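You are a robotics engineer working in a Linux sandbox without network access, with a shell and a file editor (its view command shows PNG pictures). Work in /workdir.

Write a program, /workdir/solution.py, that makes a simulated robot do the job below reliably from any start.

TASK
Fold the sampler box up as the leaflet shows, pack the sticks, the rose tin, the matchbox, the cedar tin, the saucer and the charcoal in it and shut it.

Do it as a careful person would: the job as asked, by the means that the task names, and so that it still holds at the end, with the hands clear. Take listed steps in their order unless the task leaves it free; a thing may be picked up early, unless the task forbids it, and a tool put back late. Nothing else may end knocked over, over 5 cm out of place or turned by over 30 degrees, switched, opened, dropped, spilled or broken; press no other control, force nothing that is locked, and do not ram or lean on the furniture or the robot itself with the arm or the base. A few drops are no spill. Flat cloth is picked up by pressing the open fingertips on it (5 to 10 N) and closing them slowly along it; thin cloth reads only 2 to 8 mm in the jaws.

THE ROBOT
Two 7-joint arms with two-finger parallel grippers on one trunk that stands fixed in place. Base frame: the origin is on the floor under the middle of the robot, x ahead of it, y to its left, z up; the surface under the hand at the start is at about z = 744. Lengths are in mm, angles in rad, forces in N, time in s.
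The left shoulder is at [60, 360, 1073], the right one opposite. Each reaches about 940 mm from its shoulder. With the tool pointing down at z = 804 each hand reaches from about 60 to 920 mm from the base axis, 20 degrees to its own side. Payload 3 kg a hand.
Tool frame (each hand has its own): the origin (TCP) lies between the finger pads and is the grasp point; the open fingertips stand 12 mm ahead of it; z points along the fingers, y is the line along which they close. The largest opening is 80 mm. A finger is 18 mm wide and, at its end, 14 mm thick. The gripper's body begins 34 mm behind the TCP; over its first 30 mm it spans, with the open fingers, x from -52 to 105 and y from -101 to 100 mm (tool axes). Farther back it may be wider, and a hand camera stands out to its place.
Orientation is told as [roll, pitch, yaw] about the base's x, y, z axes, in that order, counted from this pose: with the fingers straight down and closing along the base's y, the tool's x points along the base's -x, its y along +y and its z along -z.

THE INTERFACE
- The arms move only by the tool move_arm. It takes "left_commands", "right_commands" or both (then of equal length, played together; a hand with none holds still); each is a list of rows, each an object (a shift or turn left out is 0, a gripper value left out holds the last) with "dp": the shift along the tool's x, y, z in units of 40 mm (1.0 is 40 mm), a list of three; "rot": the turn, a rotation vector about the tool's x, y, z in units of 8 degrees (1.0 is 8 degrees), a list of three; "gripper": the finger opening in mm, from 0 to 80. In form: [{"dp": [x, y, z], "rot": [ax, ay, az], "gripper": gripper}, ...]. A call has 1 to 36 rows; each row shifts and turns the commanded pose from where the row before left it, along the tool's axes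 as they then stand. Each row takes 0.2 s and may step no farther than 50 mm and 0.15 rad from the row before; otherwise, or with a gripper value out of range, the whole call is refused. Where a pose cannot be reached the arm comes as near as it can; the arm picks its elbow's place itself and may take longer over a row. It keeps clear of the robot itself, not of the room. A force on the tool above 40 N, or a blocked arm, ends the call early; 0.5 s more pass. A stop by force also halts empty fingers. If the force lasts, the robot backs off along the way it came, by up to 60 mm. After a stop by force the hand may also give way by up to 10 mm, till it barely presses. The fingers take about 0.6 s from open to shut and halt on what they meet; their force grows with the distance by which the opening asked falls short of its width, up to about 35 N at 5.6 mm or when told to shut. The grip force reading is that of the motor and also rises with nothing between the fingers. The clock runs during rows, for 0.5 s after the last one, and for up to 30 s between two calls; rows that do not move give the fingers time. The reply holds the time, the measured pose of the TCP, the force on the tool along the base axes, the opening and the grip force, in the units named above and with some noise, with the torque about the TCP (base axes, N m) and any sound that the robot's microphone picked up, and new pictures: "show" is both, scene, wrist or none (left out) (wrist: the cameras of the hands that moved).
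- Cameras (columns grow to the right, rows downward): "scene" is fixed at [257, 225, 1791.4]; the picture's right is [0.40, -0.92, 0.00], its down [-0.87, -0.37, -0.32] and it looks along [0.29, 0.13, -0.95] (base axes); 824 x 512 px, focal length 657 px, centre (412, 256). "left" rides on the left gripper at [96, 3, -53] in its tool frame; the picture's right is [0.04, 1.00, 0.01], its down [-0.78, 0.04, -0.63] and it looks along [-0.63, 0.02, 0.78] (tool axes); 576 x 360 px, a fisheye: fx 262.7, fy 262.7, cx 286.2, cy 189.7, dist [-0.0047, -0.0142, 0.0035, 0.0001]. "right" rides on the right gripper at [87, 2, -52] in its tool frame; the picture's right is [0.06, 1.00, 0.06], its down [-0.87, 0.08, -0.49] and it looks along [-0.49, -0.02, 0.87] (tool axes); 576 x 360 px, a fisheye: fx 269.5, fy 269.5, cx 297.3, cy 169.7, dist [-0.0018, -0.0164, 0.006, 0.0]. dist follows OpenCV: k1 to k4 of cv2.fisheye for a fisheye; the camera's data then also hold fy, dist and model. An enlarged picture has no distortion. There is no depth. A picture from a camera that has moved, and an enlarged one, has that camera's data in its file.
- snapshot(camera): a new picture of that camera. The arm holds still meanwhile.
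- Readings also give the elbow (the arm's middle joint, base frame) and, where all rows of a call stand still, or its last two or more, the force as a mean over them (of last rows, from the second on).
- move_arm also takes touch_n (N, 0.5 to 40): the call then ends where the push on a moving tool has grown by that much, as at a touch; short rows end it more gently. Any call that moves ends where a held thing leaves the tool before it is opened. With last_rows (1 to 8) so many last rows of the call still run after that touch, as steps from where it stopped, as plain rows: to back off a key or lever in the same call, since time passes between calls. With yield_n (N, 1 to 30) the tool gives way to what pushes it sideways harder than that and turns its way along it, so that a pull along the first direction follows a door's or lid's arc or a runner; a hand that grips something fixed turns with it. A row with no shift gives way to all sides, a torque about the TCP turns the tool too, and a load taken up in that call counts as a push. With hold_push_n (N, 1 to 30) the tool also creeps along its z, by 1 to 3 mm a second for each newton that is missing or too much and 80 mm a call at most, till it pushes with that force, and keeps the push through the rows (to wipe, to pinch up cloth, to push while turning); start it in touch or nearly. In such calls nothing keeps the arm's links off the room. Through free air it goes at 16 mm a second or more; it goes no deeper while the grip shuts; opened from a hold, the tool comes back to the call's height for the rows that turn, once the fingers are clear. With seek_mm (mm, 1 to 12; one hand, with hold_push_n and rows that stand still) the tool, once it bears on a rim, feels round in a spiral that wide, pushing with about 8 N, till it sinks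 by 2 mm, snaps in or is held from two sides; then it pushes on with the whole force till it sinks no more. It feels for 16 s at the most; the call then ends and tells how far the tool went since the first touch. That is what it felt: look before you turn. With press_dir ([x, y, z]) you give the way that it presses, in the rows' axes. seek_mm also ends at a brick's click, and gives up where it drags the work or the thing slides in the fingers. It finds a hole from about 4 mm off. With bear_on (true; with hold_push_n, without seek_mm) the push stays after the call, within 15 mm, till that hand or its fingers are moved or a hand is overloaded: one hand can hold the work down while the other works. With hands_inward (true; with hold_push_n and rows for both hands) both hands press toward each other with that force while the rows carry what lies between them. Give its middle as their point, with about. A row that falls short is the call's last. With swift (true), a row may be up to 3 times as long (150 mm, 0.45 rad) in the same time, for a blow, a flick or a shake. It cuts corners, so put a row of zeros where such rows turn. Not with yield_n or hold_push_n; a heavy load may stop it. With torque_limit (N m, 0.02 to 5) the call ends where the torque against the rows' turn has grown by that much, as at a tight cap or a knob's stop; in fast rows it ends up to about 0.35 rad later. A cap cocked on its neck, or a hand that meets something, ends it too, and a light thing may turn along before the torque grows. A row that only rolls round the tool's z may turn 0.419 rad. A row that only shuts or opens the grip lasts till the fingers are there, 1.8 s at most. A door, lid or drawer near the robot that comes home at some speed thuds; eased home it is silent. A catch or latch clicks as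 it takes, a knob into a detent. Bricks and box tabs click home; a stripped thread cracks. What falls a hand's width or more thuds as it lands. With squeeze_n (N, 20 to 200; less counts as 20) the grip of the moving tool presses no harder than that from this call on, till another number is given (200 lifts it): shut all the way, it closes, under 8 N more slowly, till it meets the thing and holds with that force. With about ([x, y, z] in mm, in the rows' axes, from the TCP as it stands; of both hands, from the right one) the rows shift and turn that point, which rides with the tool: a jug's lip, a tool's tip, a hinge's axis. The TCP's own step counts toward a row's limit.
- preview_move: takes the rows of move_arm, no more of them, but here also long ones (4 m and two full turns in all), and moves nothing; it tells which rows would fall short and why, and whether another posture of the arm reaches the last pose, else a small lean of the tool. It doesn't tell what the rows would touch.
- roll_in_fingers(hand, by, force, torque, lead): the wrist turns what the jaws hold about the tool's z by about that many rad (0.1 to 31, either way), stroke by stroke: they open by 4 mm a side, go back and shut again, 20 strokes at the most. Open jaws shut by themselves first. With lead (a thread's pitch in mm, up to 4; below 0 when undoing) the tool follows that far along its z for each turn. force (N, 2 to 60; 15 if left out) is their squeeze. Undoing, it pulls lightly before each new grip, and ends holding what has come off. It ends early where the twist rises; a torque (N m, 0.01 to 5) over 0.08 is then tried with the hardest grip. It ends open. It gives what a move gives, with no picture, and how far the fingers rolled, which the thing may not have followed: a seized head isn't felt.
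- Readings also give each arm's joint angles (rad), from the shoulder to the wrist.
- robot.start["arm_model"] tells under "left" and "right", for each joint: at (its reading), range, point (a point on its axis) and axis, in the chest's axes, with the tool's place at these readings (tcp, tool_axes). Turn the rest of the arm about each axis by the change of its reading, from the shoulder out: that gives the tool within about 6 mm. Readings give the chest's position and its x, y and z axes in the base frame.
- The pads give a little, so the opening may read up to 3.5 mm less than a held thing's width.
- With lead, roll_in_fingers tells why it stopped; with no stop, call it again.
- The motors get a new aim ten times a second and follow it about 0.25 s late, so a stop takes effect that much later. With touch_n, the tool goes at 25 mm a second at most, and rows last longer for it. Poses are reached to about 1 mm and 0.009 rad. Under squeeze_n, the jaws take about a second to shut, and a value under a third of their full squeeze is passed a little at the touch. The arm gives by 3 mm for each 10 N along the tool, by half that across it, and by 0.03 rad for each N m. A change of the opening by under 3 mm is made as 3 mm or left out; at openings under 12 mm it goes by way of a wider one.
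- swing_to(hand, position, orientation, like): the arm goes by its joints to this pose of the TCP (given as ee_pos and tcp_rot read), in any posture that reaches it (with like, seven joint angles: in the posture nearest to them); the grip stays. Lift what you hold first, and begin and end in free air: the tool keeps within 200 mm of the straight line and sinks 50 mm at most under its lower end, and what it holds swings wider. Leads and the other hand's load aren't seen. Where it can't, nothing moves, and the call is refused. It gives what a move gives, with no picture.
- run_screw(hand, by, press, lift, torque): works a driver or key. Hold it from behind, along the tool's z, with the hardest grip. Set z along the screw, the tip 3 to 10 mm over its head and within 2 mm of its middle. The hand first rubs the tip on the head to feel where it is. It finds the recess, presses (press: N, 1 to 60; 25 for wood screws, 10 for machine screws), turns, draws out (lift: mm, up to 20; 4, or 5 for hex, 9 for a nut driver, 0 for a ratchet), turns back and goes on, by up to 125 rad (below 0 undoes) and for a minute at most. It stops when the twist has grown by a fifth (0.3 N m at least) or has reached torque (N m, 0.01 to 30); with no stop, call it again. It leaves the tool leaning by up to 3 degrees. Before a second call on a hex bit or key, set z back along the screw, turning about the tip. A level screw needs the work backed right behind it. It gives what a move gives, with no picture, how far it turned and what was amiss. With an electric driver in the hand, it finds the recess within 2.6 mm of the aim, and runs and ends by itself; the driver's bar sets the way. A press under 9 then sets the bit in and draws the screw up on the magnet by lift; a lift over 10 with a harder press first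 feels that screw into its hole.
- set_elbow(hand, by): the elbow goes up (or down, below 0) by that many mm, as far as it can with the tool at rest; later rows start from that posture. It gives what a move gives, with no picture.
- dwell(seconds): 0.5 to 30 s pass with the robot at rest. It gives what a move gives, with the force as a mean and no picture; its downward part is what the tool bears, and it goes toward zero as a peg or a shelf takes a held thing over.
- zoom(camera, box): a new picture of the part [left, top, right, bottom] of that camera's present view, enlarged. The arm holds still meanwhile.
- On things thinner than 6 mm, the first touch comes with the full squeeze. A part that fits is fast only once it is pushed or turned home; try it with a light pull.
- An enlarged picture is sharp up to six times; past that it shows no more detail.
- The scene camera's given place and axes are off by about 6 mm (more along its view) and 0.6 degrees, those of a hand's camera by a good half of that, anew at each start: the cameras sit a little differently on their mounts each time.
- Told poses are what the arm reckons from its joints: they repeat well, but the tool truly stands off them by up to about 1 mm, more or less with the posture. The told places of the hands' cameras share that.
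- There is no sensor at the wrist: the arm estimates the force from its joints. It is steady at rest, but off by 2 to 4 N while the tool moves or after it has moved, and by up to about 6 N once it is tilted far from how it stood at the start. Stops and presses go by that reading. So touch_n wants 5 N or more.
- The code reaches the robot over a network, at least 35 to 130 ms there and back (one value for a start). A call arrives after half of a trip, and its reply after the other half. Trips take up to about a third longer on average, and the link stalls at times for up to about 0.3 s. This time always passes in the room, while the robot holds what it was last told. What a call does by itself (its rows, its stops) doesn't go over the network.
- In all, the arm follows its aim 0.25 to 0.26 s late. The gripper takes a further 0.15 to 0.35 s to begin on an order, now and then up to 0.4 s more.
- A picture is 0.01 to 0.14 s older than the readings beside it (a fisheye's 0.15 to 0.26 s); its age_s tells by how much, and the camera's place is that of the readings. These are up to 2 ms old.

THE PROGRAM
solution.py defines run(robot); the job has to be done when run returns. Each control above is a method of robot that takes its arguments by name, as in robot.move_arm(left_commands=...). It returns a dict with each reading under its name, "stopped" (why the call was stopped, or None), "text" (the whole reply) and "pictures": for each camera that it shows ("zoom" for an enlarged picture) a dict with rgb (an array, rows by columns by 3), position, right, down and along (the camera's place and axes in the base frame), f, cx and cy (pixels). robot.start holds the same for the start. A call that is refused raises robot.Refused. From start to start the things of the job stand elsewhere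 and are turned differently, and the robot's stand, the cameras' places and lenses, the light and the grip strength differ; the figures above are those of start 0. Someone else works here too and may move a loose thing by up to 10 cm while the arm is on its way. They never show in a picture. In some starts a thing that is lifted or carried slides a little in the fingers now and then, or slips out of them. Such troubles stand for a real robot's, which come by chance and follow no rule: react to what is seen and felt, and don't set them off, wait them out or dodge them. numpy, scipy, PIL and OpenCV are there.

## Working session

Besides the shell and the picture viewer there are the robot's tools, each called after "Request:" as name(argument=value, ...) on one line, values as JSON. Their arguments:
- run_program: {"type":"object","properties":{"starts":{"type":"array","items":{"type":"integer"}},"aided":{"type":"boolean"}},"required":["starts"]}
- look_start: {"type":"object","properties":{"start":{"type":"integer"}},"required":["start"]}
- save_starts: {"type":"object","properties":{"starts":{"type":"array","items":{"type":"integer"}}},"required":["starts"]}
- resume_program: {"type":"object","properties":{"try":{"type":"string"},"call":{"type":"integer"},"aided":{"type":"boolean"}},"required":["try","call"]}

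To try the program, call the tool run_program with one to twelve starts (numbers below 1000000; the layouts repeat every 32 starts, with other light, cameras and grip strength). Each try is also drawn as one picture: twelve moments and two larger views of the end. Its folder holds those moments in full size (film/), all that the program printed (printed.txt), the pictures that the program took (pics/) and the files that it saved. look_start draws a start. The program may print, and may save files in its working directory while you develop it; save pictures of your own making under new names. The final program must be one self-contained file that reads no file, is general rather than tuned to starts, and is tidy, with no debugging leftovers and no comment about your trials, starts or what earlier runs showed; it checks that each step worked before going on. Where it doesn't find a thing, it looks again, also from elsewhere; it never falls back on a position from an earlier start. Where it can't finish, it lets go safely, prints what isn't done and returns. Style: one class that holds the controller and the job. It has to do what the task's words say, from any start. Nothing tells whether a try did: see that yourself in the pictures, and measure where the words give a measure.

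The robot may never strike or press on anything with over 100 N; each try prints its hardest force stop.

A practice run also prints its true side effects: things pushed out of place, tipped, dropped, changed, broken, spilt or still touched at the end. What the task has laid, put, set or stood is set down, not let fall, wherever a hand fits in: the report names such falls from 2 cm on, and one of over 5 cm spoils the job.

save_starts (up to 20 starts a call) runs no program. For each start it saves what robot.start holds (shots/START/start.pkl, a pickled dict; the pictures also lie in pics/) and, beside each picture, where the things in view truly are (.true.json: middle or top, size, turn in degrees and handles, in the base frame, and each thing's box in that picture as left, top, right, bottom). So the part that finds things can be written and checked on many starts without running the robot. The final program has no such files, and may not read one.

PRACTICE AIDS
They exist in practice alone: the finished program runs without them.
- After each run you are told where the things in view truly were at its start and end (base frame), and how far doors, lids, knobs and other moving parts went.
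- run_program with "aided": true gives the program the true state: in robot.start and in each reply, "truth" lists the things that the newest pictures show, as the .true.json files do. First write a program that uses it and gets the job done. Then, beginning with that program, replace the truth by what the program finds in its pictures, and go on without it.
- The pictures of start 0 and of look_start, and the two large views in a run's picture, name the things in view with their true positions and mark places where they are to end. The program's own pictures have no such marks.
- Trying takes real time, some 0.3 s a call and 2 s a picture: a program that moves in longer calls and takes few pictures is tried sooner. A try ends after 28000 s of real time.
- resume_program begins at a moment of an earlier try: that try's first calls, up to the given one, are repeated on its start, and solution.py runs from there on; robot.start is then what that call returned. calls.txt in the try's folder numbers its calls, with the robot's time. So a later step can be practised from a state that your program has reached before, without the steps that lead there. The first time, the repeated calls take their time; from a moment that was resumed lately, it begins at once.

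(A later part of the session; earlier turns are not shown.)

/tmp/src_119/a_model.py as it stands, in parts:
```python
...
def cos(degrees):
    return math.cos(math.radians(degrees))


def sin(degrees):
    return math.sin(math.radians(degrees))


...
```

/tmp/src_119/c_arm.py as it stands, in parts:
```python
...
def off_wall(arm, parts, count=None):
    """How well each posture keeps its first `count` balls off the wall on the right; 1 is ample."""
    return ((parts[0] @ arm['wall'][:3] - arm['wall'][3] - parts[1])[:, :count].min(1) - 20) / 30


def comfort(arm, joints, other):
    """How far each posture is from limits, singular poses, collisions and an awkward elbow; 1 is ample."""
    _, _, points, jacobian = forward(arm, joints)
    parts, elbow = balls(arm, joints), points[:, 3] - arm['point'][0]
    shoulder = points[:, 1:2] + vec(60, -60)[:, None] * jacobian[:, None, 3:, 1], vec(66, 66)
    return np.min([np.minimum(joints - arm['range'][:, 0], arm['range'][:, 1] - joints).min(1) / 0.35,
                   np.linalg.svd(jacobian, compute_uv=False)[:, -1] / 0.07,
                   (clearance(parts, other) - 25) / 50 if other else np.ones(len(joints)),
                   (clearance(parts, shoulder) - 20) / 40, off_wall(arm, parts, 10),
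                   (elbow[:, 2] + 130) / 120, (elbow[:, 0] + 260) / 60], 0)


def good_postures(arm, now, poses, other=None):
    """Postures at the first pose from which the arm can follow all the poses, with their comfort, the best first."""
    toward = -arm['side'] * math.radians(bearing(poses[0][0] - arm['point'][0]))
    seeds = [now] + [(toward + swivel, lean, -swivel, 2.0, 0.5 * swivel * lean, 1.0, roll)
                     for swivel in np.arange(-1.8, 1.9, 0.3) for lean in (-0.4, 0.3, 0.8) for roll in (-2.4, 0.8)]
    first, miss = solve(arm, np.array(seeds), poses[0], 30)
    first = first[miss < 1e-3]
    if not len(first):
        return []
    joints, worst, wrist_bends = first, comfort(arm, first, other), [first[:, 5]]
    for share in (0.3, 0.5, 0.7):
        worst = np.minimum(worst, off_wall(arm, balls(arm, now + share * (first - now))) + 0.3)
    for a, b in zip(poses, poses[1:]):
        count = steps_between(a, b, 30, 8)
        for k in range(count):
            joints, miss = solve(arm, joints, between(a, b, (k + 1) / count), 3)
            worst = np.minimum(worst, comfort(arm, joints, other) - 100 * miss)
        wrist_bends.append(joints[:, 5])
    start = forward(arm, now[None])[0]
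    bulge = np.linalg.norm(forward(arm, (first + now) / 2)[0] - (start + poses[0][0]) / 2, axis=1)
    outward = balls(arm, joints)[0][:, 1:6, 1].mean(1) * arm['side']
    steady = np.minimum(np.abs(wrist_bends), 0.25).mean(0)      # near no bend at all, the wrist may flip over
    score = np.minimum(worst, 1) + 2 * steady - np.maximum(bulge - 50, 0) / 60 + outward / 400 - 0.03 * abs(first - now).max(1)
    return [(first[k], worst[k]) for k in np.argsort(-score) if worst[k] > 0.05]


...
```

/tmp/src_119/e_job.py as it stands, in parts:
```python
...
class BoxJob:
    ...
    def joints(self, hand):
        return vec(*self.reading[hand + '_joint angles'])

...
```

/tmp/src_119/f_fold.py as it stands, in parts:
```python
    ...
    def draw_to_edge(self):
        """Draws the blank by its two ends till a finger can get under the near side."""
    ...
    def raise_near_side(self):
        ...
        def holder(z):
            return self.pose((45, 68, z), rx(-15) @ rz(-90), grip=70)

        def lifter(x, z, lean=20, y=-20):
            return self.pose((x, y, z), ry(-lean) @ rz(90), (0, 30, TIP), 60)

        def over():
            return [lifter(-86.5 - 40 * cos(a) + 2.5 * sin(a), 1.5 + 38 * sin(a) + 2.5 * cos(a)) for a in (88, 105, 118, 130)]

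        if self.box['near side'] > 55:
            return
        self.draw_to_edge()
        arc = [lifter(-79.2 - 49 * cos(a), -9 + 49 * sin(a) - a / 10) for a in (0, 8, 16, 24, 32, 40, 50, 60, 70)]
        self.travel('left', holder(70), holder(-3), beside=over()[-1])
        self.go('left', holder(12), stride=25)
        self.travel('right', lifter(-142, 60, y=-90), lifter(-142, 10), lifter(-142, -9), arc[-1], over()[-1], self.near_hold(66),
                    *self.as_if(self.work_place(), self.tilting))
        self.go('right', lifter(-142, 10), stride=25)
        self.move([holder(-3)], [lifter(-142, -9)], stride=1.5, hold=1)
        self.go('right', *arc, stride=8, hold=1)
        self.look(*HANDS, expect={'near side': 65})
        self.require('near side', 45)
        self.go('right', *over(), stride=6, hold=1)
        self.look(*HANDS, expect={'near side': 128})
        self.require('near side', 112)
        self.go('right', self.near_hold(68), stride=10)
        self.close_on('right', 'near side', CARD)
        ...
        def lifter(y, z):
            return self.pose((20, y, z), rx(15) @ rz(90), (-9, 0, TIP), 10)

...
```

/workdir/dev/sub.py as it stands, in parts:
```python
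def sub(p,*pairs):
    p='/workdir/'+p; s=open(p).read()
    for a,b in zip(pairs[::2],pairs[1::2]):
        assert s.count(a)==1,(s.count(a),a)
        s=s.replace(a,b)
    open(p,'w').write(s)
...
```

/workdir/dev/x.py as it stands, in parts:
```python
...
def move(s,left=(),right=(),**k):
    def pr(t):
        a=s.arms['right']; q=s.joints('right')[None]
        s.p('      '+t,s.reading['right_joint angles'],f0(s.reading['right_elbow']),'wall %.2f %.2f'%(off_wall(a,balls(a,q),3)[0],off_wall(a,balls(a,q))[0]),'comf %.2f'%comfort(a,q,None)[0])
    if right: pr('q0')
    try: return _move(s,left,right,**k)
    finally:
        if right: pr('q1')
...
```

```bash
cd /workdir; dev/py <<'E'
from sub import *
sub('src/c_arm.py','''def comfort(arm, joints, other):''','''def wound(joints):
    """How far the shoulder is turned into the range where the robot swivels the elbow of its own accord."""
    return np.maximum(abs(joints[:, 0]) - 2, 0)


def comfort(arm, joints, other):''',
"off_wall(arm, parts, 10),\n","off_wall(arm, parts, 10) - 3 * wound(joints),\n",
"""    score = np.minimum(worst, 1) + 2 * steady - np.maximum(bulge - 50, 0) / 60 + outward / 400 - 0.03 * abs(first - now).max(1)
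""","""    score = (np.minimum(worst, 1) + 2 * steady + outward / 400 - wound(first) - wound(joints)
             - np.maximum(bulge - 50, 0) / 60 - 0.03 * abs(first - now).max(1))
""")
sub('src/f_fold.py',"""        self.draw_to_edge()
        arc = [lifter(-79.2 - 49 * cos(a), -9 + 49 * sin(a) - a / 10) for a in (0, 8, 16, 24, 32, 40, 50, 60, 70)]
""","""        if self.box['near side'] > 35:
            under, angles = lifter(-142, 9), (24, 32, 40, 50, 60, 70)
        else:
            self.draw_to_edge()
            under, angles = lifter(-142, -9), (0, 8, 16, 24, 32, 40, 50, 60, 70)
        arc = [lifter(-79.2 - 49 * cos(a), -9 + 49 * sin(a) - a / 10) for a in angles]
""",
"lifter(-142, 10), lifter(-142, -9), arc[-1]","lifter(-142, 10), under, arc[-1]",
"self.move([holder(-3)], [lifter(-142, -9)]","self.move([holder(-3)], [under]")
E
MF=4 STOP=fold_front_wall dev/build
```

```text
(no output)
```

Request:
run_program(starts=[448,442], aided=true)

```text
start 448: the program ran to its end; ended at 307 s after 210 calls; force stops 2, the hardest at 40 N; side effects: sampler right side is still touched; sampler hangs over the edge; picture: runs/122_start448/film.png
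truly, at the start (base frame, mm): sampler box middle [468.0, 395.0, 745.0], turned 27.0 degrees; sticks middle [680.0, 168.0, 754.0], turned 29.0 degrees; sampler box inside top [467.0, 397.0, 747.0], turned 27.0 degrees; rose tin middle [628.0, 216.0, 755.0], turned 141.0 degrees; matchbox middle [824.0, 107.0, 752.0], turned -174.0 degrees; cedar tin middle [808.0, 287.0, 755.0], turned 36.0 degrees; saucer middle [576.0, 147.0, 752.0], turned 100.0 degrees; charcoal middle [704.0, 75.0, 754.0], turned 122.0 degrees; sampler box back wall middle [417.0, 494.0, 745.0], turned to -0.0 degrees (shut 90.0, open 0.0); sampler box left back ear middle [319.0, 443.0, 745.0], turned to 0.0 degrees (shut 90.0, open 0.0); sampler box left side middle [369.0, 344.0, 745.0], turned to 0.0 degrees (shut 90.0, open 0.0); sampler box lid middle [369.0, 589.0, 745.0], turned to 0.0 degrees (shut 90.0, open 0.0); sampler box right back ear middle [516.0, 544.0, 745.0], turned to 0.0 degrees (shut 90.0, open 0.0); sampler box left lid wing middle [277.0, 545.0, 745.0], turned to 0.0 degrees (shut 90.0, open 0.0); sampler box right side middle [567.0, 446.0, 745.0], turned to 0.0 degrees (shut 90.0, open 0.0); sampler box front wall middle [519.0, 296.0, 745.0], turned to -0.0 degrees (shut 90.0, open 0.0)
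truly, at the end (base frame, mm): sampler box middle [431.0, 302.0, 746.0], turned 35.0 degrees; sticks middle [680.0, 168.0, 754.0], turned 29.0 degrees; sampler box inside top [430.0, 303.0, 747.0], turned 35.0 degrees; matchbox middle [824.0, 107.0, 752.0], turned -174.0 degrees; cedar tin middle [808.0, 287.0, 755.0], turned 36.0 degrees; charcoal middle [704.0, 75.0, 754.0], turned 122.0 degrees; sampler box right back ear middle [439.0, 443.0, 770.0], turned to -0.7 degrees (shut 90.0, open 0.0); sampler box right side middle [502.0, 352.0, 770.0], turned to 89.8 degrees (shut 90.0, open 0.0); sampler box right front ear middle [528.0, 265.0, 770.0], turned to 83.7 degrees (shut 90.0, open 0.0); sampler box front wall middle [496.0, 211.0, 746.0], turned to 0.0 degrees (shut 90.0, open 0.0); sampler box wall top middle [512.0, 188.0, 746.0], turned to 1.1 degrees (shut 90.0, open 0.0); sampler box back wall middle [367.0, 393.0, 745.0], turned to 0.0 degrees (shut 90.0, open 0.0); sampler box inner wall middle [527.0, 166.0, 747.0], turned to 0.9 degrees (shut 90.0, open 0.0); sampler box left front ear middle [429.0, 180.0, 777.0], turned to 58.0 degrees (shut 90.0, open 0.0); sampler box right lid wing middle [387.0, 541.0, 746.0], turned to 0.1 degrees (shut 90.0, open 0.0); sampler box lid middle [306.0, 480.0, 745.0], turned to -0.0 degrees (shut 90.0, open 0.0)
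truly, parts that move: sampler box back wall turns from 90 (shut) to 0 (open) degrees: -0 at the start, -2.4 to 0.1 on the way, 0 at the end; sampler box left back ear turns from 90 (shut) to 0 (open) degrees: 0 at the start, 0 to 0 on the way, 0 at the end; sampler box left side turns from 90 (shut) to 0 (open) degrees: 0 at the start, 0 to 133.3 on the way, 69.2 at the end; sampler box lid turns from 90 (shut) to 0 (open) degrees: 0 at the start, 0 to 0.2 on the way, -0 at the end; sampler box right back ear turns from 90 (shut) to 0 (open) degrees: 0 at the start, -0.7 to 1.2 on the way, -0.7 at the end; sampler box left lid wing turns from 90 (shut) to 0 (open) degrees: 0 at the start, 0 to 0 on the way, 0 at the end; sampler box right side turns from 90 (shut) to 0 (open) degrees: 0 at the start, 0 to 134.8 on the way, 89.8 at the end; sampler box front wall turns from 90 (shut) to 0 (open) degrees: -0 at the start, -0 to 2.1 on the way, 0 at the end
raise the near side stopped in row 7 (left hand): the force on the tool passed its limit at 40 N (the readings are from after the stop); the commanded pose is now the measured one
raise the far side stopped in row 6 (left hand): the force on the tool passed its limit at 40 N (the readings are from after the stop); the commanded pose is now the measured one

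start 442: the program ran to its end; ended at 249 s after 161 calls; force stops 0; side effects: sampler right side is still touched; picture: runs/122_start442/film.png
truly, at the start (base frame, mm): sampler box middle [436.0, 41.0, 749.0], turned 2.0 degrees; sticks middle [384.0, -363.0, 757.0], turned -40.0 degrees; sampler box inside top [436.0, 42.0, 750.0], turned 2.0 degrees; rose tin middle [510.0, -340.0, 758.0], turned -89.0 degrees; matchbox middle [466.0, -223.0, 755.0], turned 39.0 degrees; cedar tin middle [555.0, -204.0, 758.0], turned 1.0 degrees; saucer middle [597.0, -314.0, 755.0], turned 170.0 degrees; charcoal middle [370.0, -209.0, 757.0], turned -75.0 degrees; box leaflet middle [707.0, 50.0, 880.0], turned -89.0 degrees; sampler box right side middle [547.0, 44.0, 749.0], turned to 0.0 degrees (shut 90.0, open 0.0); sampler box right front ear middle [550.0, -68.0, 749.0], turned to -0.0 degrees (shut 90.0, open 0.0); sampler box right back ear middle [543.0, 155.0, 749.0], turned to 0.0 degrees (shut 90.0, open 0.0); sampler box front wall middle [439.0, -70.0, 749.0], turned to -0.0 degrees (shut 90.0, open 0.0); sampler box wall top middle [440.0, -98.0, 749.0], turned to -0.0 degrees (shut 90.0, open 0.0); sampler box back wall middle [432.0, 152.0, 749.0], turned to -0.0 degrees (shut 90.0, open 0.0); sampler box inner wall middle [441.0, -126.0, 749.0], turned to 0.0 degrees (shut 90.0, open 0.0)
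truly, at the end (base frame, mm): sampler box middle [385.0, 31.0, 749.0], turned 2.0 degrees; sticks middle [384.0, -363.0, 757.0], turned -40.0 degrees; sampler box inside top [385.0, 33.0, 750.0], turned 2.0 degrees; rose tin middle [510.0, -340.0, 758.0], turned -89.0 degrees; matchbox middle [466.0, -223.0, 755.0], turned 39.0 degrees; charcoal middle [376.0, -225.0, 757.0], turned -74.0 degrees; sampler box right back ear middle [469.0, 144.0, 773.0], turned to -0.0 degrees (shut 90.0, open 0.0); sampler box right side middle [472.0, 34.0, 773.0], turned to 89.7 degrees (shut 90.0, open 0.0); sampler box right front ear middle [445.0, -54.0, 773.0], turned to 83.5 degrees (shut 90.0, open 0.0); sampler box front wall middle [388.0, -80.0, 749.0], turned to 0.2 degrees (shut 90.0, open 0.0); sampler box wall top middle [389.0, -108.0, 749.0], turned to 0.3 degrees (shut 90.0, open 0.0); sampler box back wall middle [382.0, 143.0, 749.0], turned to 0.0 degrees (shut 90.0, open 0.0); sampler box inner wall middle [390.0, -135.0, 749.0], turned to 0.1 degrees (shut 90.0, open 0.0); sampler box left front ear middle [316.0, -69.0, 780.0], turned to 58.6 degrees (shut 90.0, open 0.0); sampler box right lid wing middle [480.0, 255.0, 749.0], turned to 0.1 degrees (shut 90.0, open 0.0); sampler box lid middle [379.0, 249.0, 749.0], turned to -0.0 degrees (shut 90.0, open 0.0)
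truly, parts that move: sampler box right side turns from 90 (shut) to 0 (open) degrees: 0 at the start, 0 to 134.1 on the way, 89.7 at the end; sampler box right front ear turns from 90 (shut) to 0 (open) degrees: -0 at the start, -0 to 83.5 on the way, 83.5 at the end; sampler box right back ear turns from 90 (shut) to 0 (open) degrees: 0 at the start, 0 to 1.3 on the way, -0 at the end; sampler box front wall turns from 90 (shut) to 0 (open) degrees: -0 at the start, -0.1 to 1.7 on the way, 0.2 at the end; sampler box wall top turns from 90 (shut) to 0 (open) degrees: -0 at the start, -0 to 0.4 on the way, 0.3 at the end; sampler box back wall turns from 90 (shut) to 0 (open) degrees: -0 at the start, -2.6 to 0.4 on the way, 0 at the end; sampler box inner wall turns from 90 (shut) to 0 (open) degrees: 0 at the start, 0 to 0.1 on the way, 0.1 at the end; sampler box lid turns from 90 (shut) to 0 (open) degrees: 0 at the start, 0 to 0 on the way, -0 at the end
```

```bash
cd /workdir; sed -n '/== raise_near/,/== fold_front_ears/p' runs/122_start448/log.txt | grep -v "withdraw\|draw_to\|review:6" | cut -c1-175
```

```text
== raise_near_side MARK 81 107s
    m #82 travel l[90 319 148] F[-0 -1 1] w79.9 [0.9 -0.6 -1.8 2.4 -0.8 0.8 0.2] [19 554 1333]
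    m #83 travel r[97 -167 150] F[-4 -1 2] w79.9 [0.5 1.1 0.7 1.0 -1.2 0.8 -2.2] [312 -165 1147]
    m #92 travel l[45 68 148] F[-0 -0 -1] w0.0 [1.0 -0.8 -1.5 2.7 -1.0 0.7 -0.7] [4 602 1285]
    m #93 raise_near_sid:20 l[45 68 11] F[-0 -1 1] w70.4 c196
    m #95 travel r[-114 -90 149] F[-3 1 1] w0.0 [0.1 0.9 1.1 1.8 -1.3 0.9 -0.3] [322 -247 1232]
    m #96 raise_near_sid:23 r[-113 -20 21] F[-2 -1 1] w60.3 c115
    m #97 raise_near_sid:24 l[45 68 5] F[-3 2 26] w70.4 r[-114 -20 1] F[-3 -0 2] w60.3 c119
    m #98 raise_near_sid:25 l[47 68 5] F[4 1 24] w70.4 r[-69 -19 40] F[-8 -0 1] w60.8 c95
  L #100 raise_near_sid:26 0.88 mv[3 -1 0] err[-1.2 -0.0 -1.0] y0.3 NS=67
    m #101 raise_near_sid:28 r[-50 -19 46] F[-3 -1 -1] w60.3 c92
!! SETBACK stopped in row 7 (left hand): the force on the tool passed its limit at 40 N (the readings are from after the stop); the commanded pose is now the mea [('raise_near
  L #104 setback  err[31.6 5.2 0.0] y4.3 NS=67(60)
    m #110 travel l[35 234 270] F[-0 -1 0] w70.4 [0.5 -1.0 -1.1 2.6 -0.9 1.3 -0.9] [-125 539 1274]
    m #113 travel r[-39 -118 270] F[-2 1 -1] w60.3 [0.4 1.1 1.2 1.0 -1.0 1.5 -0.9] [300 -176 1195]
  L #116 review:7 0.97 mv[32 5 5] err[0.6 0.1 0.0] y0.2 IW=-3(0) NS=52
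    m #117 travel l[14 296 271] F[-1 -2 -1] w79.9 [0.1 -0.8 -0.9 2.6 -0.7 1.2 -1.2] [-126 445 1328]
    m #118 travel r[-96 -76 270] F[-2 -0 -0] w79.9 [0.4 1.1 1.2 1.0 -1.0 1.5 -0.9] [290 -164 1196]
  L #121 review:7 0.94 mv[0 0 0] err[0.5 -0.1 0.0] y0.2
    m #122 travel l[45 68 149] F[-1 -0 0] w79.9 [1.1 -0.8 -1.6 2.6 -1.0 0.7 -0.6] [17 602 1288]
    m #123 raise_near_sid:20 l[45 68 12] F[-0 -1 0] w69.9 c178
    m #124 travel r[-114 -90 149] F[-3 0 0] w79.9 [0.3 0.9 0.9 1.7 -1.2 0.8 -0.6] [310 -222 1232]
    m #125 raise_near_sid:23 r[-114 -20 21] F[-3 1 1] w60.1 c118
    m #126 raise_near_sid:24 l[45 68 5] F[-3 3 23] w69.9 r[-114 -20 20] F[-3 0 1] w60.1 c119
    m #127 raise_near_sid:25 l[45 68 5] F[-2 2 23] w69.9 r[-68 -20 41] F[-5 -1 -1] w60.3 c99
  L #129 raise_near_sid:26 0.88 mv[1 -0 0] err[-0.5 -0.0 -1.0] y0.2 NS=72
    m #130 raise_near_sid:28 l[45 68 5] F[-1 1 22] w69.9 r[-32 -19 41] F[-7 0 3] w60.5 c92
  L #132 raise_near_sid:29 0.94 mv[0 -1 0] err[-0.2 -0.1 -1.0] y-0.2 NS=133
    m #133 raise_near_sid:31 l[45 68 5] F[-1 1 22] w69.9 r[-97 -20 28] F[-4 1 0] w60.1 c113
    m #134 raise_near_sid:32 l[45 68 5] F[-0 1 22] w69.9 r[-97 -20 27] F[-6 -1 0] w2.9 c114
== raise_far_side MARK 136 202s
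    m #137 raise_far_side:16 r[-96 -20 28] F[-3 0 -0] w2.8 c251
  L #139 raise_far_side:17 0.81 mv[0 1 0] err[-0.5 0.1 0.0] y-0.2 NS=70
    m #141 travel l[105 50 149] F[2 -0 0] w69.9 [1.5 -0.9 -1.7 2.3 -0.8 1.1 -0.6] [120 621 1261]
    m #142 raise_far_side:19 r[-98 -23 50] F[-3 1 1] w2.8 c208
    m #145 raise_far_side:23 l[104 50 27] F[0 0 -0] w79.0 c128
    m #146 raise_far_side:24 l[94 50 15] F[8 1 4] w79.7 c117
    m #147 raise_far_side:25 l[88 51 4] F[3 1 0] w79.9 r[-98 -20 28] F[-5 0 2] w2.9 c103
!! SETBACK stopped in row 6 (left hand): the force on the tool passed its limit at 40 N (the readings are from after the stop); the commanded pose is now the mea [('raise_far_
  L #150 setback  err[-6.3 0.5 0.0] y0.8 NS=70(78) FS=-1(14)
    m #153 let_go:7 r[-97 -20 28] F[-3 1 3] w2.8 c109
    m #154 let_go:8 r[-97 -20 27] F[-3 1 0] w42.8 c110
    m #158 travel l[59 223 270] F[-1 0 -1] w79.0 [0.6 -1.0 -1.0 2.6 -0.8 1.3 -0.8] [-95 556 1284]
    m #161 travel r[-20 -110 270] F[-1 -0 0] w42.8 [0.3 1.1 1.2 1.1 -1.0 1.5 -0.9] [318 -210 1206]
  L #164 review:7 0.90 mv[-5 -1 -0] err[0.6 -0.5 0.0] y-0.2 FW=3(0) NS=69 NWg=3? FS=4?
    m #165 travel r[-113 -20 149] F[-3 -0 2] w79.8 [0.2 0.9 1.1 1.8 -1.4 0.9 -0.3] [315 -243 1241]
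    m #166 pinch:5 r[-109 -20 61] F[-3 1 2] w26.7 c235
    m #167 pinch:6 r[-96 -20 27] F[-2 -1 1] w26.7 c249
    m #168 pinch:8 r[-96 -20 27] F[-2 -1 1] w2.8 c249
    m #169 raise_far_side:16 r[-96 -20 28] F[-2 -0 1] w2.8 c246
  L #171 raise_far_side:17 0.93 mv[0 0 -0] err[0.6 -0.1 0.0] y-0.1 FS=3
    m #172 travel l[104 50 148] F[1 -1 -0] w79.0 [1.5 -0.9 -1.7 2.3 -0.8 1.1 -0.6] [120 621 1260]
    m #173 raise_far_side:19 r[-97 -24 49] F[-4 -2 -1] w2.8 c208
    m #176 raise_far_side:23 l[105 50 27] F[1 -1 1] w79.0 c130
    m #177 raise_far_side:24 l[93 50 16] F[7 1 1] w79.7 c118
    m #178 raise_far_side:25 l[81 52 12] F[16 4 6] w79.9 r[-98 -20 29] F[-16 -4 3] w2.9 c119
    m #179 raise_far_side:27 l[48 50 40] F[6 2 0] w79.8 r[-98 -20 28] F[-7 -1 2] w2.9 c109
  L #181 raise_far_side:28 0.82 mv[-3 1 1] err[0.3 -0.1 0.0] y0.0 NS=71 FS=82(84)
    m #182 raise_far_side:30 l[21 50 38] F[6 -1 2] w79.7 r[-95 -19 28] F[-7 0 1] w2.9 c96
  L #184 raise_far_side:31 0.85 mv[-0 1 0] err[0.1 0.1 0.0] y-0.2 FS=134
    m #185 raise_far_side:33 l[89 62 29] F[-1 0 1] w79.0 c126
    m #186 raise_far_side:34 l[91 63 30] F[4 2 -1] w2.8 c128
    m #187 raise_far_side:35 r[-94 -21 28] F[-0 0 1] w27.9 c125
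== fold_front_ears MARK 189 318s
```

```bash
cd /workdir; for d in runs/11[14]_* runs/122_*; do echo -n "${d#runs/} "; grep -B2 -A0 "raise_far_side:2[5]" $d/log.txt | tail -2 | sed 's/.*raise_far_side:[0-9]*//; s/ c[0-9]*$//; s/ w[0-9.]*//g' | tr '\n' '|'; echo; done; grep -l "raise_far_side.*\|raise the far side" runs/{08,09,10,11}*/printed.txt | while read f; do echo $f $(grep "far side" $f | cut -c1-70 | head -2); done
```

```text
111_start384  l[92 50 16] F[9 1 3]| l[81 52 13] F[18 5 8] r[-97 -20 29] F[-14 -4 5]|
111_start385  l[93 51 16] F[7 0 3]| l[80 53 13] F[17 3 4] r[-98 -20 29] F[-14 -6 3]|
111_start387  l[92 51 16] F[6 -1 1]| l[81 52 12] F[16 2 6] r[-99 -21 29] F[-14 -5 3]|
111_start390  l[93 50 15] F[6 0 4]| l[80 52 12] F[15 2 5] r[-98 -20 29] F[-13 -4 2]|
111_start393  l[94 50 15] F[4 0 3]| l[81 52 12] F[17 4 6] r[-99 -20 29] F[-14 -4 3]|
111_start394  l[94 50 16] F[8 1 4]| l[81 52 13] F[19 2 5] r[-98 -21 29] F[-13 -5 6]|
111_start399  l[92 50 15] F[4 1 2]| l[80 52 13] F[16 4 3] r[-98 -20 29] F[-13 -4 6]|
111_start402  l[94 50 16] F[8 2 5]| l[81 52 13] F[18 5 8] r[-99 -20 29] F[-16 -3 6]|
111_start403  l[92 50 16] F[6 -1 3]| l[80 52 13] F[17 2 5] r[-98 -21 29] F[-11 -2 6]|
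111_start406  l[92 50 16] F[6 1 3]| l[80 51 12] F[15 4 9] r[-98 -20 30] F[-13 -5 7]|
111_start409  l[95 50 16] F[8 1 6]| l[81 51 12] F[18 4 4] r[-100 -20 29] F[-15 -3 2]|
111_start410  l[93 50 15] F[7 1 3]| l[81 52 12] F[16 3 6] r[-98 -20 29] F[-13 -3 2]|
114_start416  l[92 50 15] F[5 4 6]| l[80 52 12] F[16 6 8] r[-98 -20 29] F[-13 -2 5]|
114_start418  l[93 50 16] F[5 2 6]| l[81 52 12] F[17 4 8] r[-99 -19 29] F[-13 -6 5]|
114_start419  l[93 50 16] F[5 1 5]| l[80 52 12] F[14 5 7] r[-99 -21 29] F[-13 -6 4]|
114_start422  l[92 50 16] F[5 1 4]| l[80 52 12] F[16 3 6] r[-99 -20 29] F[-13 -4 -0]|
114_start426   ! DRIFT #69 l [2.759, -1.162, -2.066, 1.892, -0.922, 1.009, -0.593] pred [2.79, -0.94, -2.21, 2.15, -1.45, 0.58, -0.14] got [2.683, -1.077, -2.093, 2.142, -1.541, 0.726, -0.143]| l[81 52 12] F[16 3 8] r[-98 -21 29] F[-11 -3 1]|
114_start431  l[93 50 16] F[3 -0 3]| l[80 52 13] F[15 4 5] r[-98 -20 29] F[-12 -3 3]|
114_start434  l[93 49 16] F[3 0 6]| l[80 52 11] F[14 2 6] r[-98 -20 29] F[-12 -6 9]|
114_start435  l[93 50 15] F[8 -1 6]| l[81 52 12] F[19 3 6] r[-98 -21 29] F[-13 -5 2]|
114_start436  l[93 50 16] F[6 1 4]| l[80 52 13] F[15 1 7] r[-98 -21 29] F[-12 -3 5]|
114_start438  l[93 50 16] F[5 1 2]| l[80 52 13] F[17 3 8] r[-99 -20 29] F[-14 -4 2]|
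114_start442  l[93 50 15] F[5 2 4]| l[80 52 12] F[15 2 6] r[-99 -20 29] F[-12 -5 2]|
114_start443  l[91 50 15] F[7 -0 4]| l[79 52 13] F[15 1 5] r[-99 -20 29] F[-13 -7 5]|
122_start442  l[92 50 15] F[6 0 3]| l[80 51 12] F[15 5 6] r[-98 -20 29] F[-13 -5 3]|
122_start448  l[93 50 16] F[7 1 1]| l[81 52 12] F[16 4 6] r[-98 -20 29] F[-16 -4 3]|
runs/082_start15/printed.txt raise the far side the blank slid in the fingers raise the far side the blank slid in the fingers
runs/082_start22/printed.txt raise the far side the blank slid in the fingers raise the far side the blank slid in the fingers
runs/082_start9/printed.txt raise the far side the blank slid in the fingers
runs/090_start25/printed.txt raise the far side the blank slid in the fingers
runs/105_start371/printed.txt raise the far side: the right hand fell short raise the far side: the right hand fell short
runs/106_start371/printed.txt raise the far side the right hand fell short raise the far side the right hand fell short
runs/114_start438/printed.txt raise the far side the blank slid in the fingers
runs/119_start448/printed.txt Not done: raise the near side, raise the far side, fold the front ears
runs/119_start451/printed.txt raise the far side: stopped in row 6 (left hand): the force on the too
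```

```bash
cd /workdir; cd dev; OMP_NUM_THREADS=1 timeout 570 python3 t_dry.py $(seq 0 31) | sed 's/,st,ro.*ch / /; s/,st,ro.*ch$//' | cut -c1-200
```

```text
0 635s ro,sa,95.,55.,145,95,145,120,95/-24,120.,Lst,Lst,ro,Lma,Lma,Lce,sa,Lch near wing:SINKl-2  the flap:jumpl-7  the flap:SINKl-57
1 567s ch,95.......... cedar tin:limr-4
2 574s ce,95...,120,95..,200..  far side:elbow-1
3 603s 95,145,95,145.,95..,200.. near side:platr-6  far side:jumpr-2 ront wall:SINKr-3
4 613s sa,ch,95..........
5 593s ce,95..........  rose tin:limr-7
6 527s 95,120,95........
7 616s st,sa,ch,95.......,120.. near side:SINKl-11  far side:elbow-1
8 571s ro,ce,95.......,75.. near wing:SINKl-225
9 549s ma,95,120,95.....,145..
10 558s 95,120,95.....,145.. ront wall:SINKr-23
11 621s st,ce,95..........  rose tin:limr-1
12 568s ro,95.......... near side:clear-2
13 528s 95...,120,95..,200..
14 570s ch,95..........  far side:elbow-1
15 569s sa,ch,95.......,145..
16 573s ch,95.......,120.. near wing:SINKl-212
17 549s st,95.......,170..  far side:elbow-1
18 551s ma,95...,170,95,170,120,200.. near wing:SINKl-8
19 552s ma,95,120,95........
20 570s ma,ce,95.......,145.. ear space:elbow-1 near side:SINKl-2
21 548s 95..........  far side:elbow-1
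22 628s Lch,95...,145,95,145,120,170..,Lst,Lro,ro,Lma,Lma,Lce,Lsa,Lch,Lch :wall-10 ear space:SINKl-19 near side:SINKl-22 near wing:clear-8 near wing:SINKl-210  the flap:liml-10
23 576s ma,95.......,200..  far side:elbow-2
24 590s ma,sa,95.......,120.. ear space:elbow-1 near side:leafr-5 near wing:SINKl-220 he sticks:jumpl-1
25 528s 95,120,95.,145,95,145,120,200.. ront ears:elbow-1 near wing:SINKl-212 he sticks:jumpl-2
26 593s ce,ch,95,145,95,120,170,95,145,120,200..,st he sticks:limr-0
27 547s ro,95..........
28 549s sa,95.......,170.. back ears:clear-12
29 568s ma,95.......... ront ears:elbow-1
30 554s 95...,120,95..,200..  far side:elbow-1 ront ears:elbow-1
31 548s 95.......,120..
```

View /workdir/runs/119_start467/film.png

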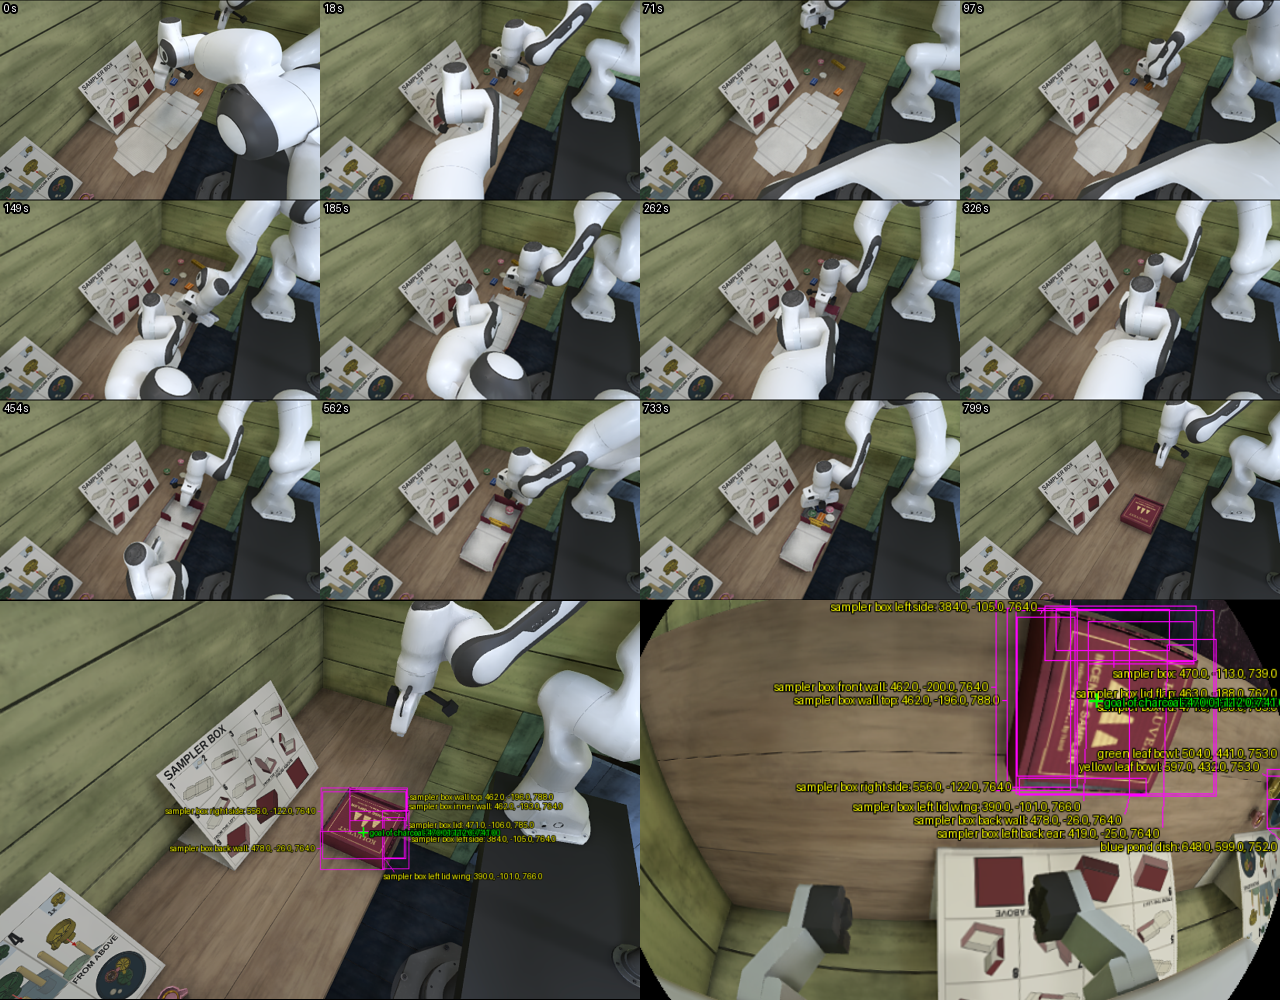

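```bash
cd /workdir; dev/py <<'E'
from sub import *
sub('src/c_arm.py','''def wound(joints):
    """How far the shoulder is turned into the range where the robot swivels the elbow of its own accord."""
    return np.maximum(abs(joints[:, 0]) - 2, 0)
''','''def wound(arm, joints):
    """How far the right shoulder is turned into the range where the robot may swivel the elbow out to the wall."""
    return np.maximum(abs(joints[:, 0]) - 2, 0) * (arm['side'] < 0)
''',"3 * wound(joints)","3 * wound(arm, joints)","- wound(first) - wound(joints)","- wound(arm, first) - wound(arm, joints)")
E
cd dev; OMP_NUM_THREADS=1 timeout 570 python3 t_dry.py $(seq 0 31) | sed 's/,st,ro.*ch / /; s/,st,ro.*ch$//' | cut -c1-200 | grep ":"
```

```text
0 635s ro,sa,95.,55.,145,95,145,120,95/-24,120.,Lst,Lst,ro,Lma,Lma,Lce,sa,Lch near wing:SINKl-2  the flap:jumpl-7  the flap:SINKl-57
1 567s ch,95.......... cedar tin:limr-4
2 574s ce,95...,120,95..,200..  far side:elbow-1
3 603s 95,145,95,145.,95..,200.. near side:platr-6  far side:jumpr-2 ront wall:SINKr-3
5 593s ce,95..........  rose tin:limr-7
7 616s st,sa,ch,95.......,120..  far side:elbow-1
10 558s 95,120,95.....,145.. ront wall:SINKr-23
11 621s st,ce,95..........  rose tin:limr-1
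12 568s ro,95.......... near side:clear-2
14 570s ch,95..........  far side:elbow-1
16 573s ch,75.......,120.. back ears:liml-6
17 549s st,95.......,170..  far side:elbow-1
18 551s ma,95...,170,95,170,120,200.. near wing:SINKl-8
20 569s ma,ce,95.......,120.. ear space:elbow-1 near wing:selfl-2
21 548s 95..........  far side:elbow-1
22 630s Lch,95...,145,95,145,120,170..,Lst,Lro,ro,Lma,Lma,Lce,Lsa,Lch,Lch :wall-10 ear space:SINKl-19 near side:SINKl-22 near wing:clear-8 near wing:SINKl-210  the flap:liml-10
23 576s ma,95.......,200..  far side:elbow-2
24 590s ma,sa,95.......,120.. ear space:elbow-1 near side:leafr-5
25 529s 95,120,95.,170,95,145,120,200.. ront ears:elbow-1
26 593s ce,ch,95,145,95,120,170,95,145,120,200..,st he sticks:limr-0
28 549s sa,95.......,170.. back ears:clear-12
29 568s ma,95.......... ront ears:elbow-1
30 551s 95.......,145..  far side:elbow-1 ront ears:elbow-1 near wing:selfl-3
```

```bash
cd /workdir; dev/build final; cp -r src /tmp/src_123
```

```text
(no output)
```

```bash
cd /workdir; cat src/*.py | cmp - solution.py && echo same; ls runs | tail -3
```

```text
same
121_start461
122_start442
122_start448
```

Request:
run_program(starts=[480,493,483,502,485,487,488,490,496,500,504,505])

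```text
start 480: the program ran to its end; ended at 896 s after 577 calls; force stops 1, the hardest at 40 N; side effects: none; picture: runs/123_start480/film.png
truly, at the start (base frame, mm): sampler box middle [468.0, 395.0, 745.0], turned 27.0 degrees; sticks middle [680.0, 169.0, 754.0], turned 29.0 degrees; sampler box inside top [467.0, 397.0, 747.0], turned 27.0 degrees; rose tin middle [628.0, 216.0, 755.0], turned 141.0 degrees; matchbox middle [824.0, 107.0, 752.0], turned -174.0 degrees; cedar tin middle [808.0, 287.0, 755.0], turned 36.0 degrees; saucer middle [576.0, 147.0, 752.0], turned 100.0 degrees; charcoal middle [704.0, 75.0, 754.0], turned 122.0 degrees; sampler box left side middle [369.0, 345.0, 745.0], turned to 0.0 degrees (shut 90.0, open 0.0); sampler box left back ear middle [318.0, 443.0, 745.0], turned to 0.0 degrees (shut 90.0, open 0.0); sampler box left front ear middle [420.0, 245.0, 745.0], turned to -0.0 degrees (shut 90.0, open 0.0); sampler box back wall middle [417.0, 494.0, 745.0], turned to -0.0 degrees (shut 90.0, open 0.0); sampler box front wall middle [518.0, 296.0, 745.0], turned to -0.0 degrees (shut 90.0, open 0.0); sampler box wall top middle [531.0, 271.0, 745.0], turned to -0.0 degrees (shut 90.0, open 0.0); sampler box left lid wing middle [277.0, 545.0, 745.0], turned to 0.0 degrees (shut 90.0, open 0.0); sampler box inner wall middle [544.0, 247.0, 745.0], turned to 0.0 degrees (shut 90.0, open 0.0)
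truly, at the end (base frame, mm): sampler box middle [537.0, 270.0, 745.0], turned 36.0 degrees; sampler box back wall middle [486.0, 341.0, 770.0], turned to 87.6 degrees (shut 90.0, open 0.0); box leaflet middle [694.0, 560.0, 877.0], turned -55.0 degrees; sampler box left back ear middle [440.0, 303.0, 770.0], turned to 89.6 degrees (shut 90.0, open 0.0); sampler box lid middle [533.0, 275.0, 791.0], turned to 94.7 degrees (shut 90.0, open 0.0); sampler box right side middle [607.0, 320.0, 770.0], turned to 89.6 degrees (shut 90.0, open 0.0); sampler box left lid wing middle [469.0, 226.0, 772.0], turned to 93.4 degrees (shut 90.0, open 0.0); sampler box left side middle [467.0, 219.0, 770.0], turned to 89.6 degrees (shut 90.0, open 0.0); yellow leaf bowl middle [197.0, 833.0, 759.0], turned -40.0 degrees; pink leaf bowl middle [266.0, 883.0, 759.0], turned -90.0 degrees; sampler box left front ear middle [539.0, 168.0, 770.0], turned to 89.6 degrees (shut 90.0, open 0.0); sampler box wall top middle [586.0, 202.0, 795.0], turned to 87.2 degrees (shut 90.0, open 0.0)
truly, parts that move: sampler box left side turns from 90 (shut) to 0 (open) degrees: 0 at the start, 0 to 133.2 on the way, 89.6 at the end; sampler box left back ear turns from 90 (shut) to 0 (open) degrees: 0 at the start, 0 to 90 on the way, 89.6 at the end; sampler box left front ear turns from 90 (shut) to 0 (open) degrees: -0 at the start, -0 to 108.2 on the way, 89.6 at the end; sampler box back wall turns from 90 (shut) to 0 (open) degrees: -0 at the start, -2.5 to 90.5 on the way, 87.6 at the end; sampler box front wall turns from 90 (shut) to 0 (open) degrees: -0 at the start, -0 to 90.6 on the way, 89.4 at the end; sampler box wall top turns from 90 (shut) to 0 (open) degrees: -0 at the start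, -0 to 98.7 on the way, 87.2 at the end; sampler box left lid wing turns from 90 (shut) to 0 (open) degrees: 0 at the start, 0 to 172 on the way, 93.4 at the end; sampler box inner wall turns from 90 (shut) to 0 (open) degrees: 0 at the start, 0 to 108.8 on the way, 91.9 at the end
clear space: something slipped out of the fingers
raise the near side: stopped in row 7 (left hand): the force on the tool passed its limit at 40 N (the readings are from after the stop); the commanded pose is now the measured one

start 493: the program ran to its end; ended at 630 s after 406 calls; force stops 0; side effects: none; picture: runs/123_start493/film.png
truly, at the start (base frame, mm): sampler box middle [523.0, 68.0, 743.0], turned 6.0 degrees; sticks middle [540.0, -236.0, 752.0], turned 82.0 degrees; sampler box inside top [523.0, 70.0, 745.0], turned 6.0 degrees; rose tin middle [461.0, -243.0, 753.0], turned 53.0 degrees; matchbox middle [767.0, -218.0, 750.0], turned 65.0 degrees; cedar tin middle [608.0, -287.0, 753.0], turned -16.0 degrees; saucer middle [559.0, -356.0, 750.0], turned 43.0 degrees; charcoal middle [729.0, -320.0, 752.0], turned -134.0 degrees; sampler box front wall middle [535.0, -42.0, 743.0], turned to -0.0 degrees (shut 90.0, open 0.0); sampler box right side middle [634.0, 81.0, 743.0], turned to 0.0 degrees (shut 90.0, open 0.0); sampler box wall top middle [538.0, -70.0, 743.0], turned to -0.0 degrees (shut 90.0, open 0.0); sampler box left side middle [413.0, 56.0, 743.0], turned to 0.0 degrees (shut 90.0, open 0.0); sampler box back wall middle [511.0, 179.0, 743.0], turned to -0.0 degrees (shut 90.0, open 0.0); sampler box right front ear middle [646.0, -31.0, 743.0], turned to -0.0 degrees (shut 90.0, open 0.0); box leaflet middle [777.0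, 85.0, 874.0], turned -86.0 degrees; sampler box inner wall middle [541.0, -97.0, 743.0], turned to 0.0 degrees (shut 90.0, open 0.0)
truly, at the end (base frame, mm): sampler box middle [554.0, 22.0, 743.0], turned 4.0 degrees; sticks middle [541.0, 83.0, 755.0], turned 4.0 degrees; sampler box inside top [554.0, 23.0, 745.0], turned 4.0 degrees; rose tin middle [534.0, -26.0, 756.0], turned 46.0 degrees; matchbox middle [819.0, -199.0, 750.0], turned 67.0 degrees; cedar tin middle [608.0, -287.0, 753.0], turned -16.0 degrees; saucer middle [559.0, -356.0, 750.0], turned 43.0 degrees; charcoal middle [729.0, -320.0, 752.0], turned -134.0 degrees; sampler box wall top middle [560.0, -62.0, 792.0], turned to 87.4 degrees (shut 90.0, open 0.0); sampler box front wall middle [560.0, -65.0, 768.0], turned to 89.4 degrees (shut 90.0, open 0.0); sampler box inner wall middle [560.0, -58.0, 768.0], turned to 91.8 degrees (shut 90.0, open 0.0); sampler box left lid wing middle [460.0, 234.0, 770.0], turned to 95.0 degrees (shut 90.0, open 0.0); sampler box lid flap middle [534.0, 329.0, 775.0], turned to 54.9 degrees (shut 90.0, open 0.0); sampler box right lid wing middle [620.0, 245.0, 770.0], turned to 94.1 degrees (shut 90.0, open 0.0); sampler box lid middle [540.0, 238.0, 751.0], turned to 3.5 degrees (shut 90.0, open 0.0); sampler box left side middle [468.0, 16.0, 768.0], turned to 89.1 degrees (shut 90.0, open 0.0)
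truly, parts that move: sampler box front wall turns from 90 (shut) to 0 (open) degrees: -0 at the start, -7.5 to 90.7 on the way, 89.4 at the end; sampler box right side turns from 90 (shut) to 0 (open) degrees: 0 at the start, 0 to 132.9 on the way, 89.1 at the end; sampler box wall top turns from 90 (shut) to 0 (open) degrees: -0 at the start, -4.2 to 98.8 on the way, 87.4 at the end; sampler box left side turns from 90 (shut) to 0 (open) degrees: 0 at the start, 0 to 133.3 on the way, 89.1 at the end; sampler box back wall turns from 90 (shut) to 0 (open) degrees: -0 at the start, -2.4 to 86.7 on the way, 1.1 at the end; sampler box right front ear turns from 90 (shut) to 0 (open) degrees: -0 at the start, -0 to 93.8 on the way, 89.6 at the end; sampler box inner wall turns from 90 (shut) to 0 (open) degrees: 0 at the start, -3.5 to 107.7 on the way, 91.8 at the end; sampler box lid turns from 90 (shut) to 0 (open) degrees: 0 at the start, 0 to 26.5 on the way, 3.5 at the end
fold the front wall: the front wall stands at -1 degrees
pack the matchbox: the matchbox is not between the fingers
pack the matchbox: no hand can bring the matchbox into the box
pack the matchbox: no hand can bring the matchbox into the box
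pack the matchbox: no hand can bring the matchbox into the box
pack the matchbox: no hand can bring the matchbox into the box
Not done: pack the matchbox, pack the cedar tin, pack the saucer, pack the charcoal, shut the lid.

start 483: the program ran to its end; ended at 824 s after 530 calls; force stops 0; side effects: none; picture: runs/123_start483/film.png
truly, at the start (base frame, mm): sampler box middle [411.0, 17.0, 733.0], turned -2.0 degrees; sticks middle [441.0, -325.0, 741.0], turned -124.0 degrees; sampler box inside top [411.0, 19.0, 734.0], turned -2.0 degrees; rose tin middle [621.0, -443.0, 742.0], turned -10.0 degrees; matchbox middle [635.0, -351.0, 739.0], turned 47.0 degrees; cedar tin middle [318.0, -318.0, 742.0], turned 91.0 degrees; saucer middle [295.0, -252.0, 740.0], turned 175.0 degrees; charcoal middle [549.0, -322.0, 741.0], turned -64.0 degrees; box leaflet middle [688.0, -54.0, 864.0], turned -98.0 degrees; sampler box right side middle [522.0, 13.0, 733.0], turned to 0.0 degrees (shut 90.0, open 0.0); sampler box right front ear middle [518.0, -100.0, 733.0], turned to -0.0 degrees (shut 90.0, open 0.0); sampler box right back ear middle [526.0, 123.0, 733.0], turned to 0.0 degrees (shut 90.0, open 0.0); sampler box front wall middle [407.0, -94.0, 733.0], turned to -0.0 degrees (shut 90.0, open 0.0); sampler box wall top middle [406.0, -122.0, 733.0], turned to -0.0 degrees (shut 90.0, open 0.0); sampler box inner wall middle [405.0, -150.0, 733.0], turned to -0.0 degrees (shut 90.0, open 0.0); sampler box back wall middle [415.0, 128.0, 733.0], turned to -0.0 degrees (shut 90.0, open 0.0)
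truly, at the end (base frame, mm): sampler box inside top [434.0, -63.0, 734.0], turned -9.0 degrees; green leaf bowl middle [426.0, 500.0, 746.0], turned -118.0 degrees; sampler box wall top middle [422.0, -147.0, 782.0], turned to 88.5 degrees (shut 90.0, open 0.0); sampler box front wall middle [421.0, -150.0, 758.0], turned to 89.4 degrees (shut 90.0, open 0.0); sampler box inner wall middle [422.0, -143.0, 758.0], turned to 90.6 degrees (shut 90.0, open 0.0); yellow leaf bowl middle [518.0, 487.0, 746.0], turned -83.0 degrees; sampler box lid flap middle [423.0, -139.0, 755.0], turned to 85.0 degrees (shut 90.0, open 0.0); sampler box left front ear middle [365.0, -139.0, 758.0], turned to 89.6 degrees (shut 90.0, open 0.0); sampler box lid middle [435.0, -58.0, 779.0], turned to 94.7 degrees (shut 90.0, open 0.0); sampler box right side middle [520.0, -77.0, 758.0], turned to 89.6 degrees (shut 90.0, open 0.0); pink leaf bowl middle [602.0, 475.0, 746.0], turned -133.0 degrees; sampler box left lid wing middle [355.0, -48.0, 760.0], turned to 93.4 degrees (shut 90.0, open 0.0); sampler box left side middle [348.0, -52.0, 758.0], turned to 89.6 degrees (shut 90.0, open 0.0); box leaflet middle [688.0, -54.0, 864.0], turned -98.0 degrees; sampler box back wall middle [447.0, 22.0, 758.0], turned to 87.6 degrees (shut 90.0, open 0.0); sampler box left back ear middle [388.0, 27.0, 758.0], turned to 89.6 degrees (shut 90.0, open 0.0)
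truly, parts that move: sampler box right side turns from 90 (shut) to 0 (open) degrees: 0 at the start, 0 to 132.9 on the way, 89.6 at the end; sampler box right front ear turns from 90 (shut) to 0 (open) degrees: -0 at the start, -0 to 94.6 on the way, 89.6 at the end; sampler box right back ear turns from 90 (shut) to 0 (open) degrees: 0 at the start, 0 to 90.4 on the way, 89.6 at the end; sampler box front wall turns from 90 (shut) to 0 (open) degrees: -0 at the start, -0.1 to 90.8 on the way, 89.4 at the end; sampler box wall top turns from 90 (shut) to 0 (open) degrees: -0 at the start, -0.1 to 98.7 on the way, 88.5 at the end; sampler box inner wall turns from 90 (shut) to 0 (open) degrees: -0 at the start, -0 to 108.4 on the way, 90.6 at the end; sampler box back wall turns from 90 (shut) to 0 (open) degrees: -0 at the start, -2.5 to 90.5 on the way, 87.6 at the end; sampler box lid turns from 90 (shut) to 0 (open) degrees: 0 at the start, 0 to 94.7 on the way, 94.7 at the end
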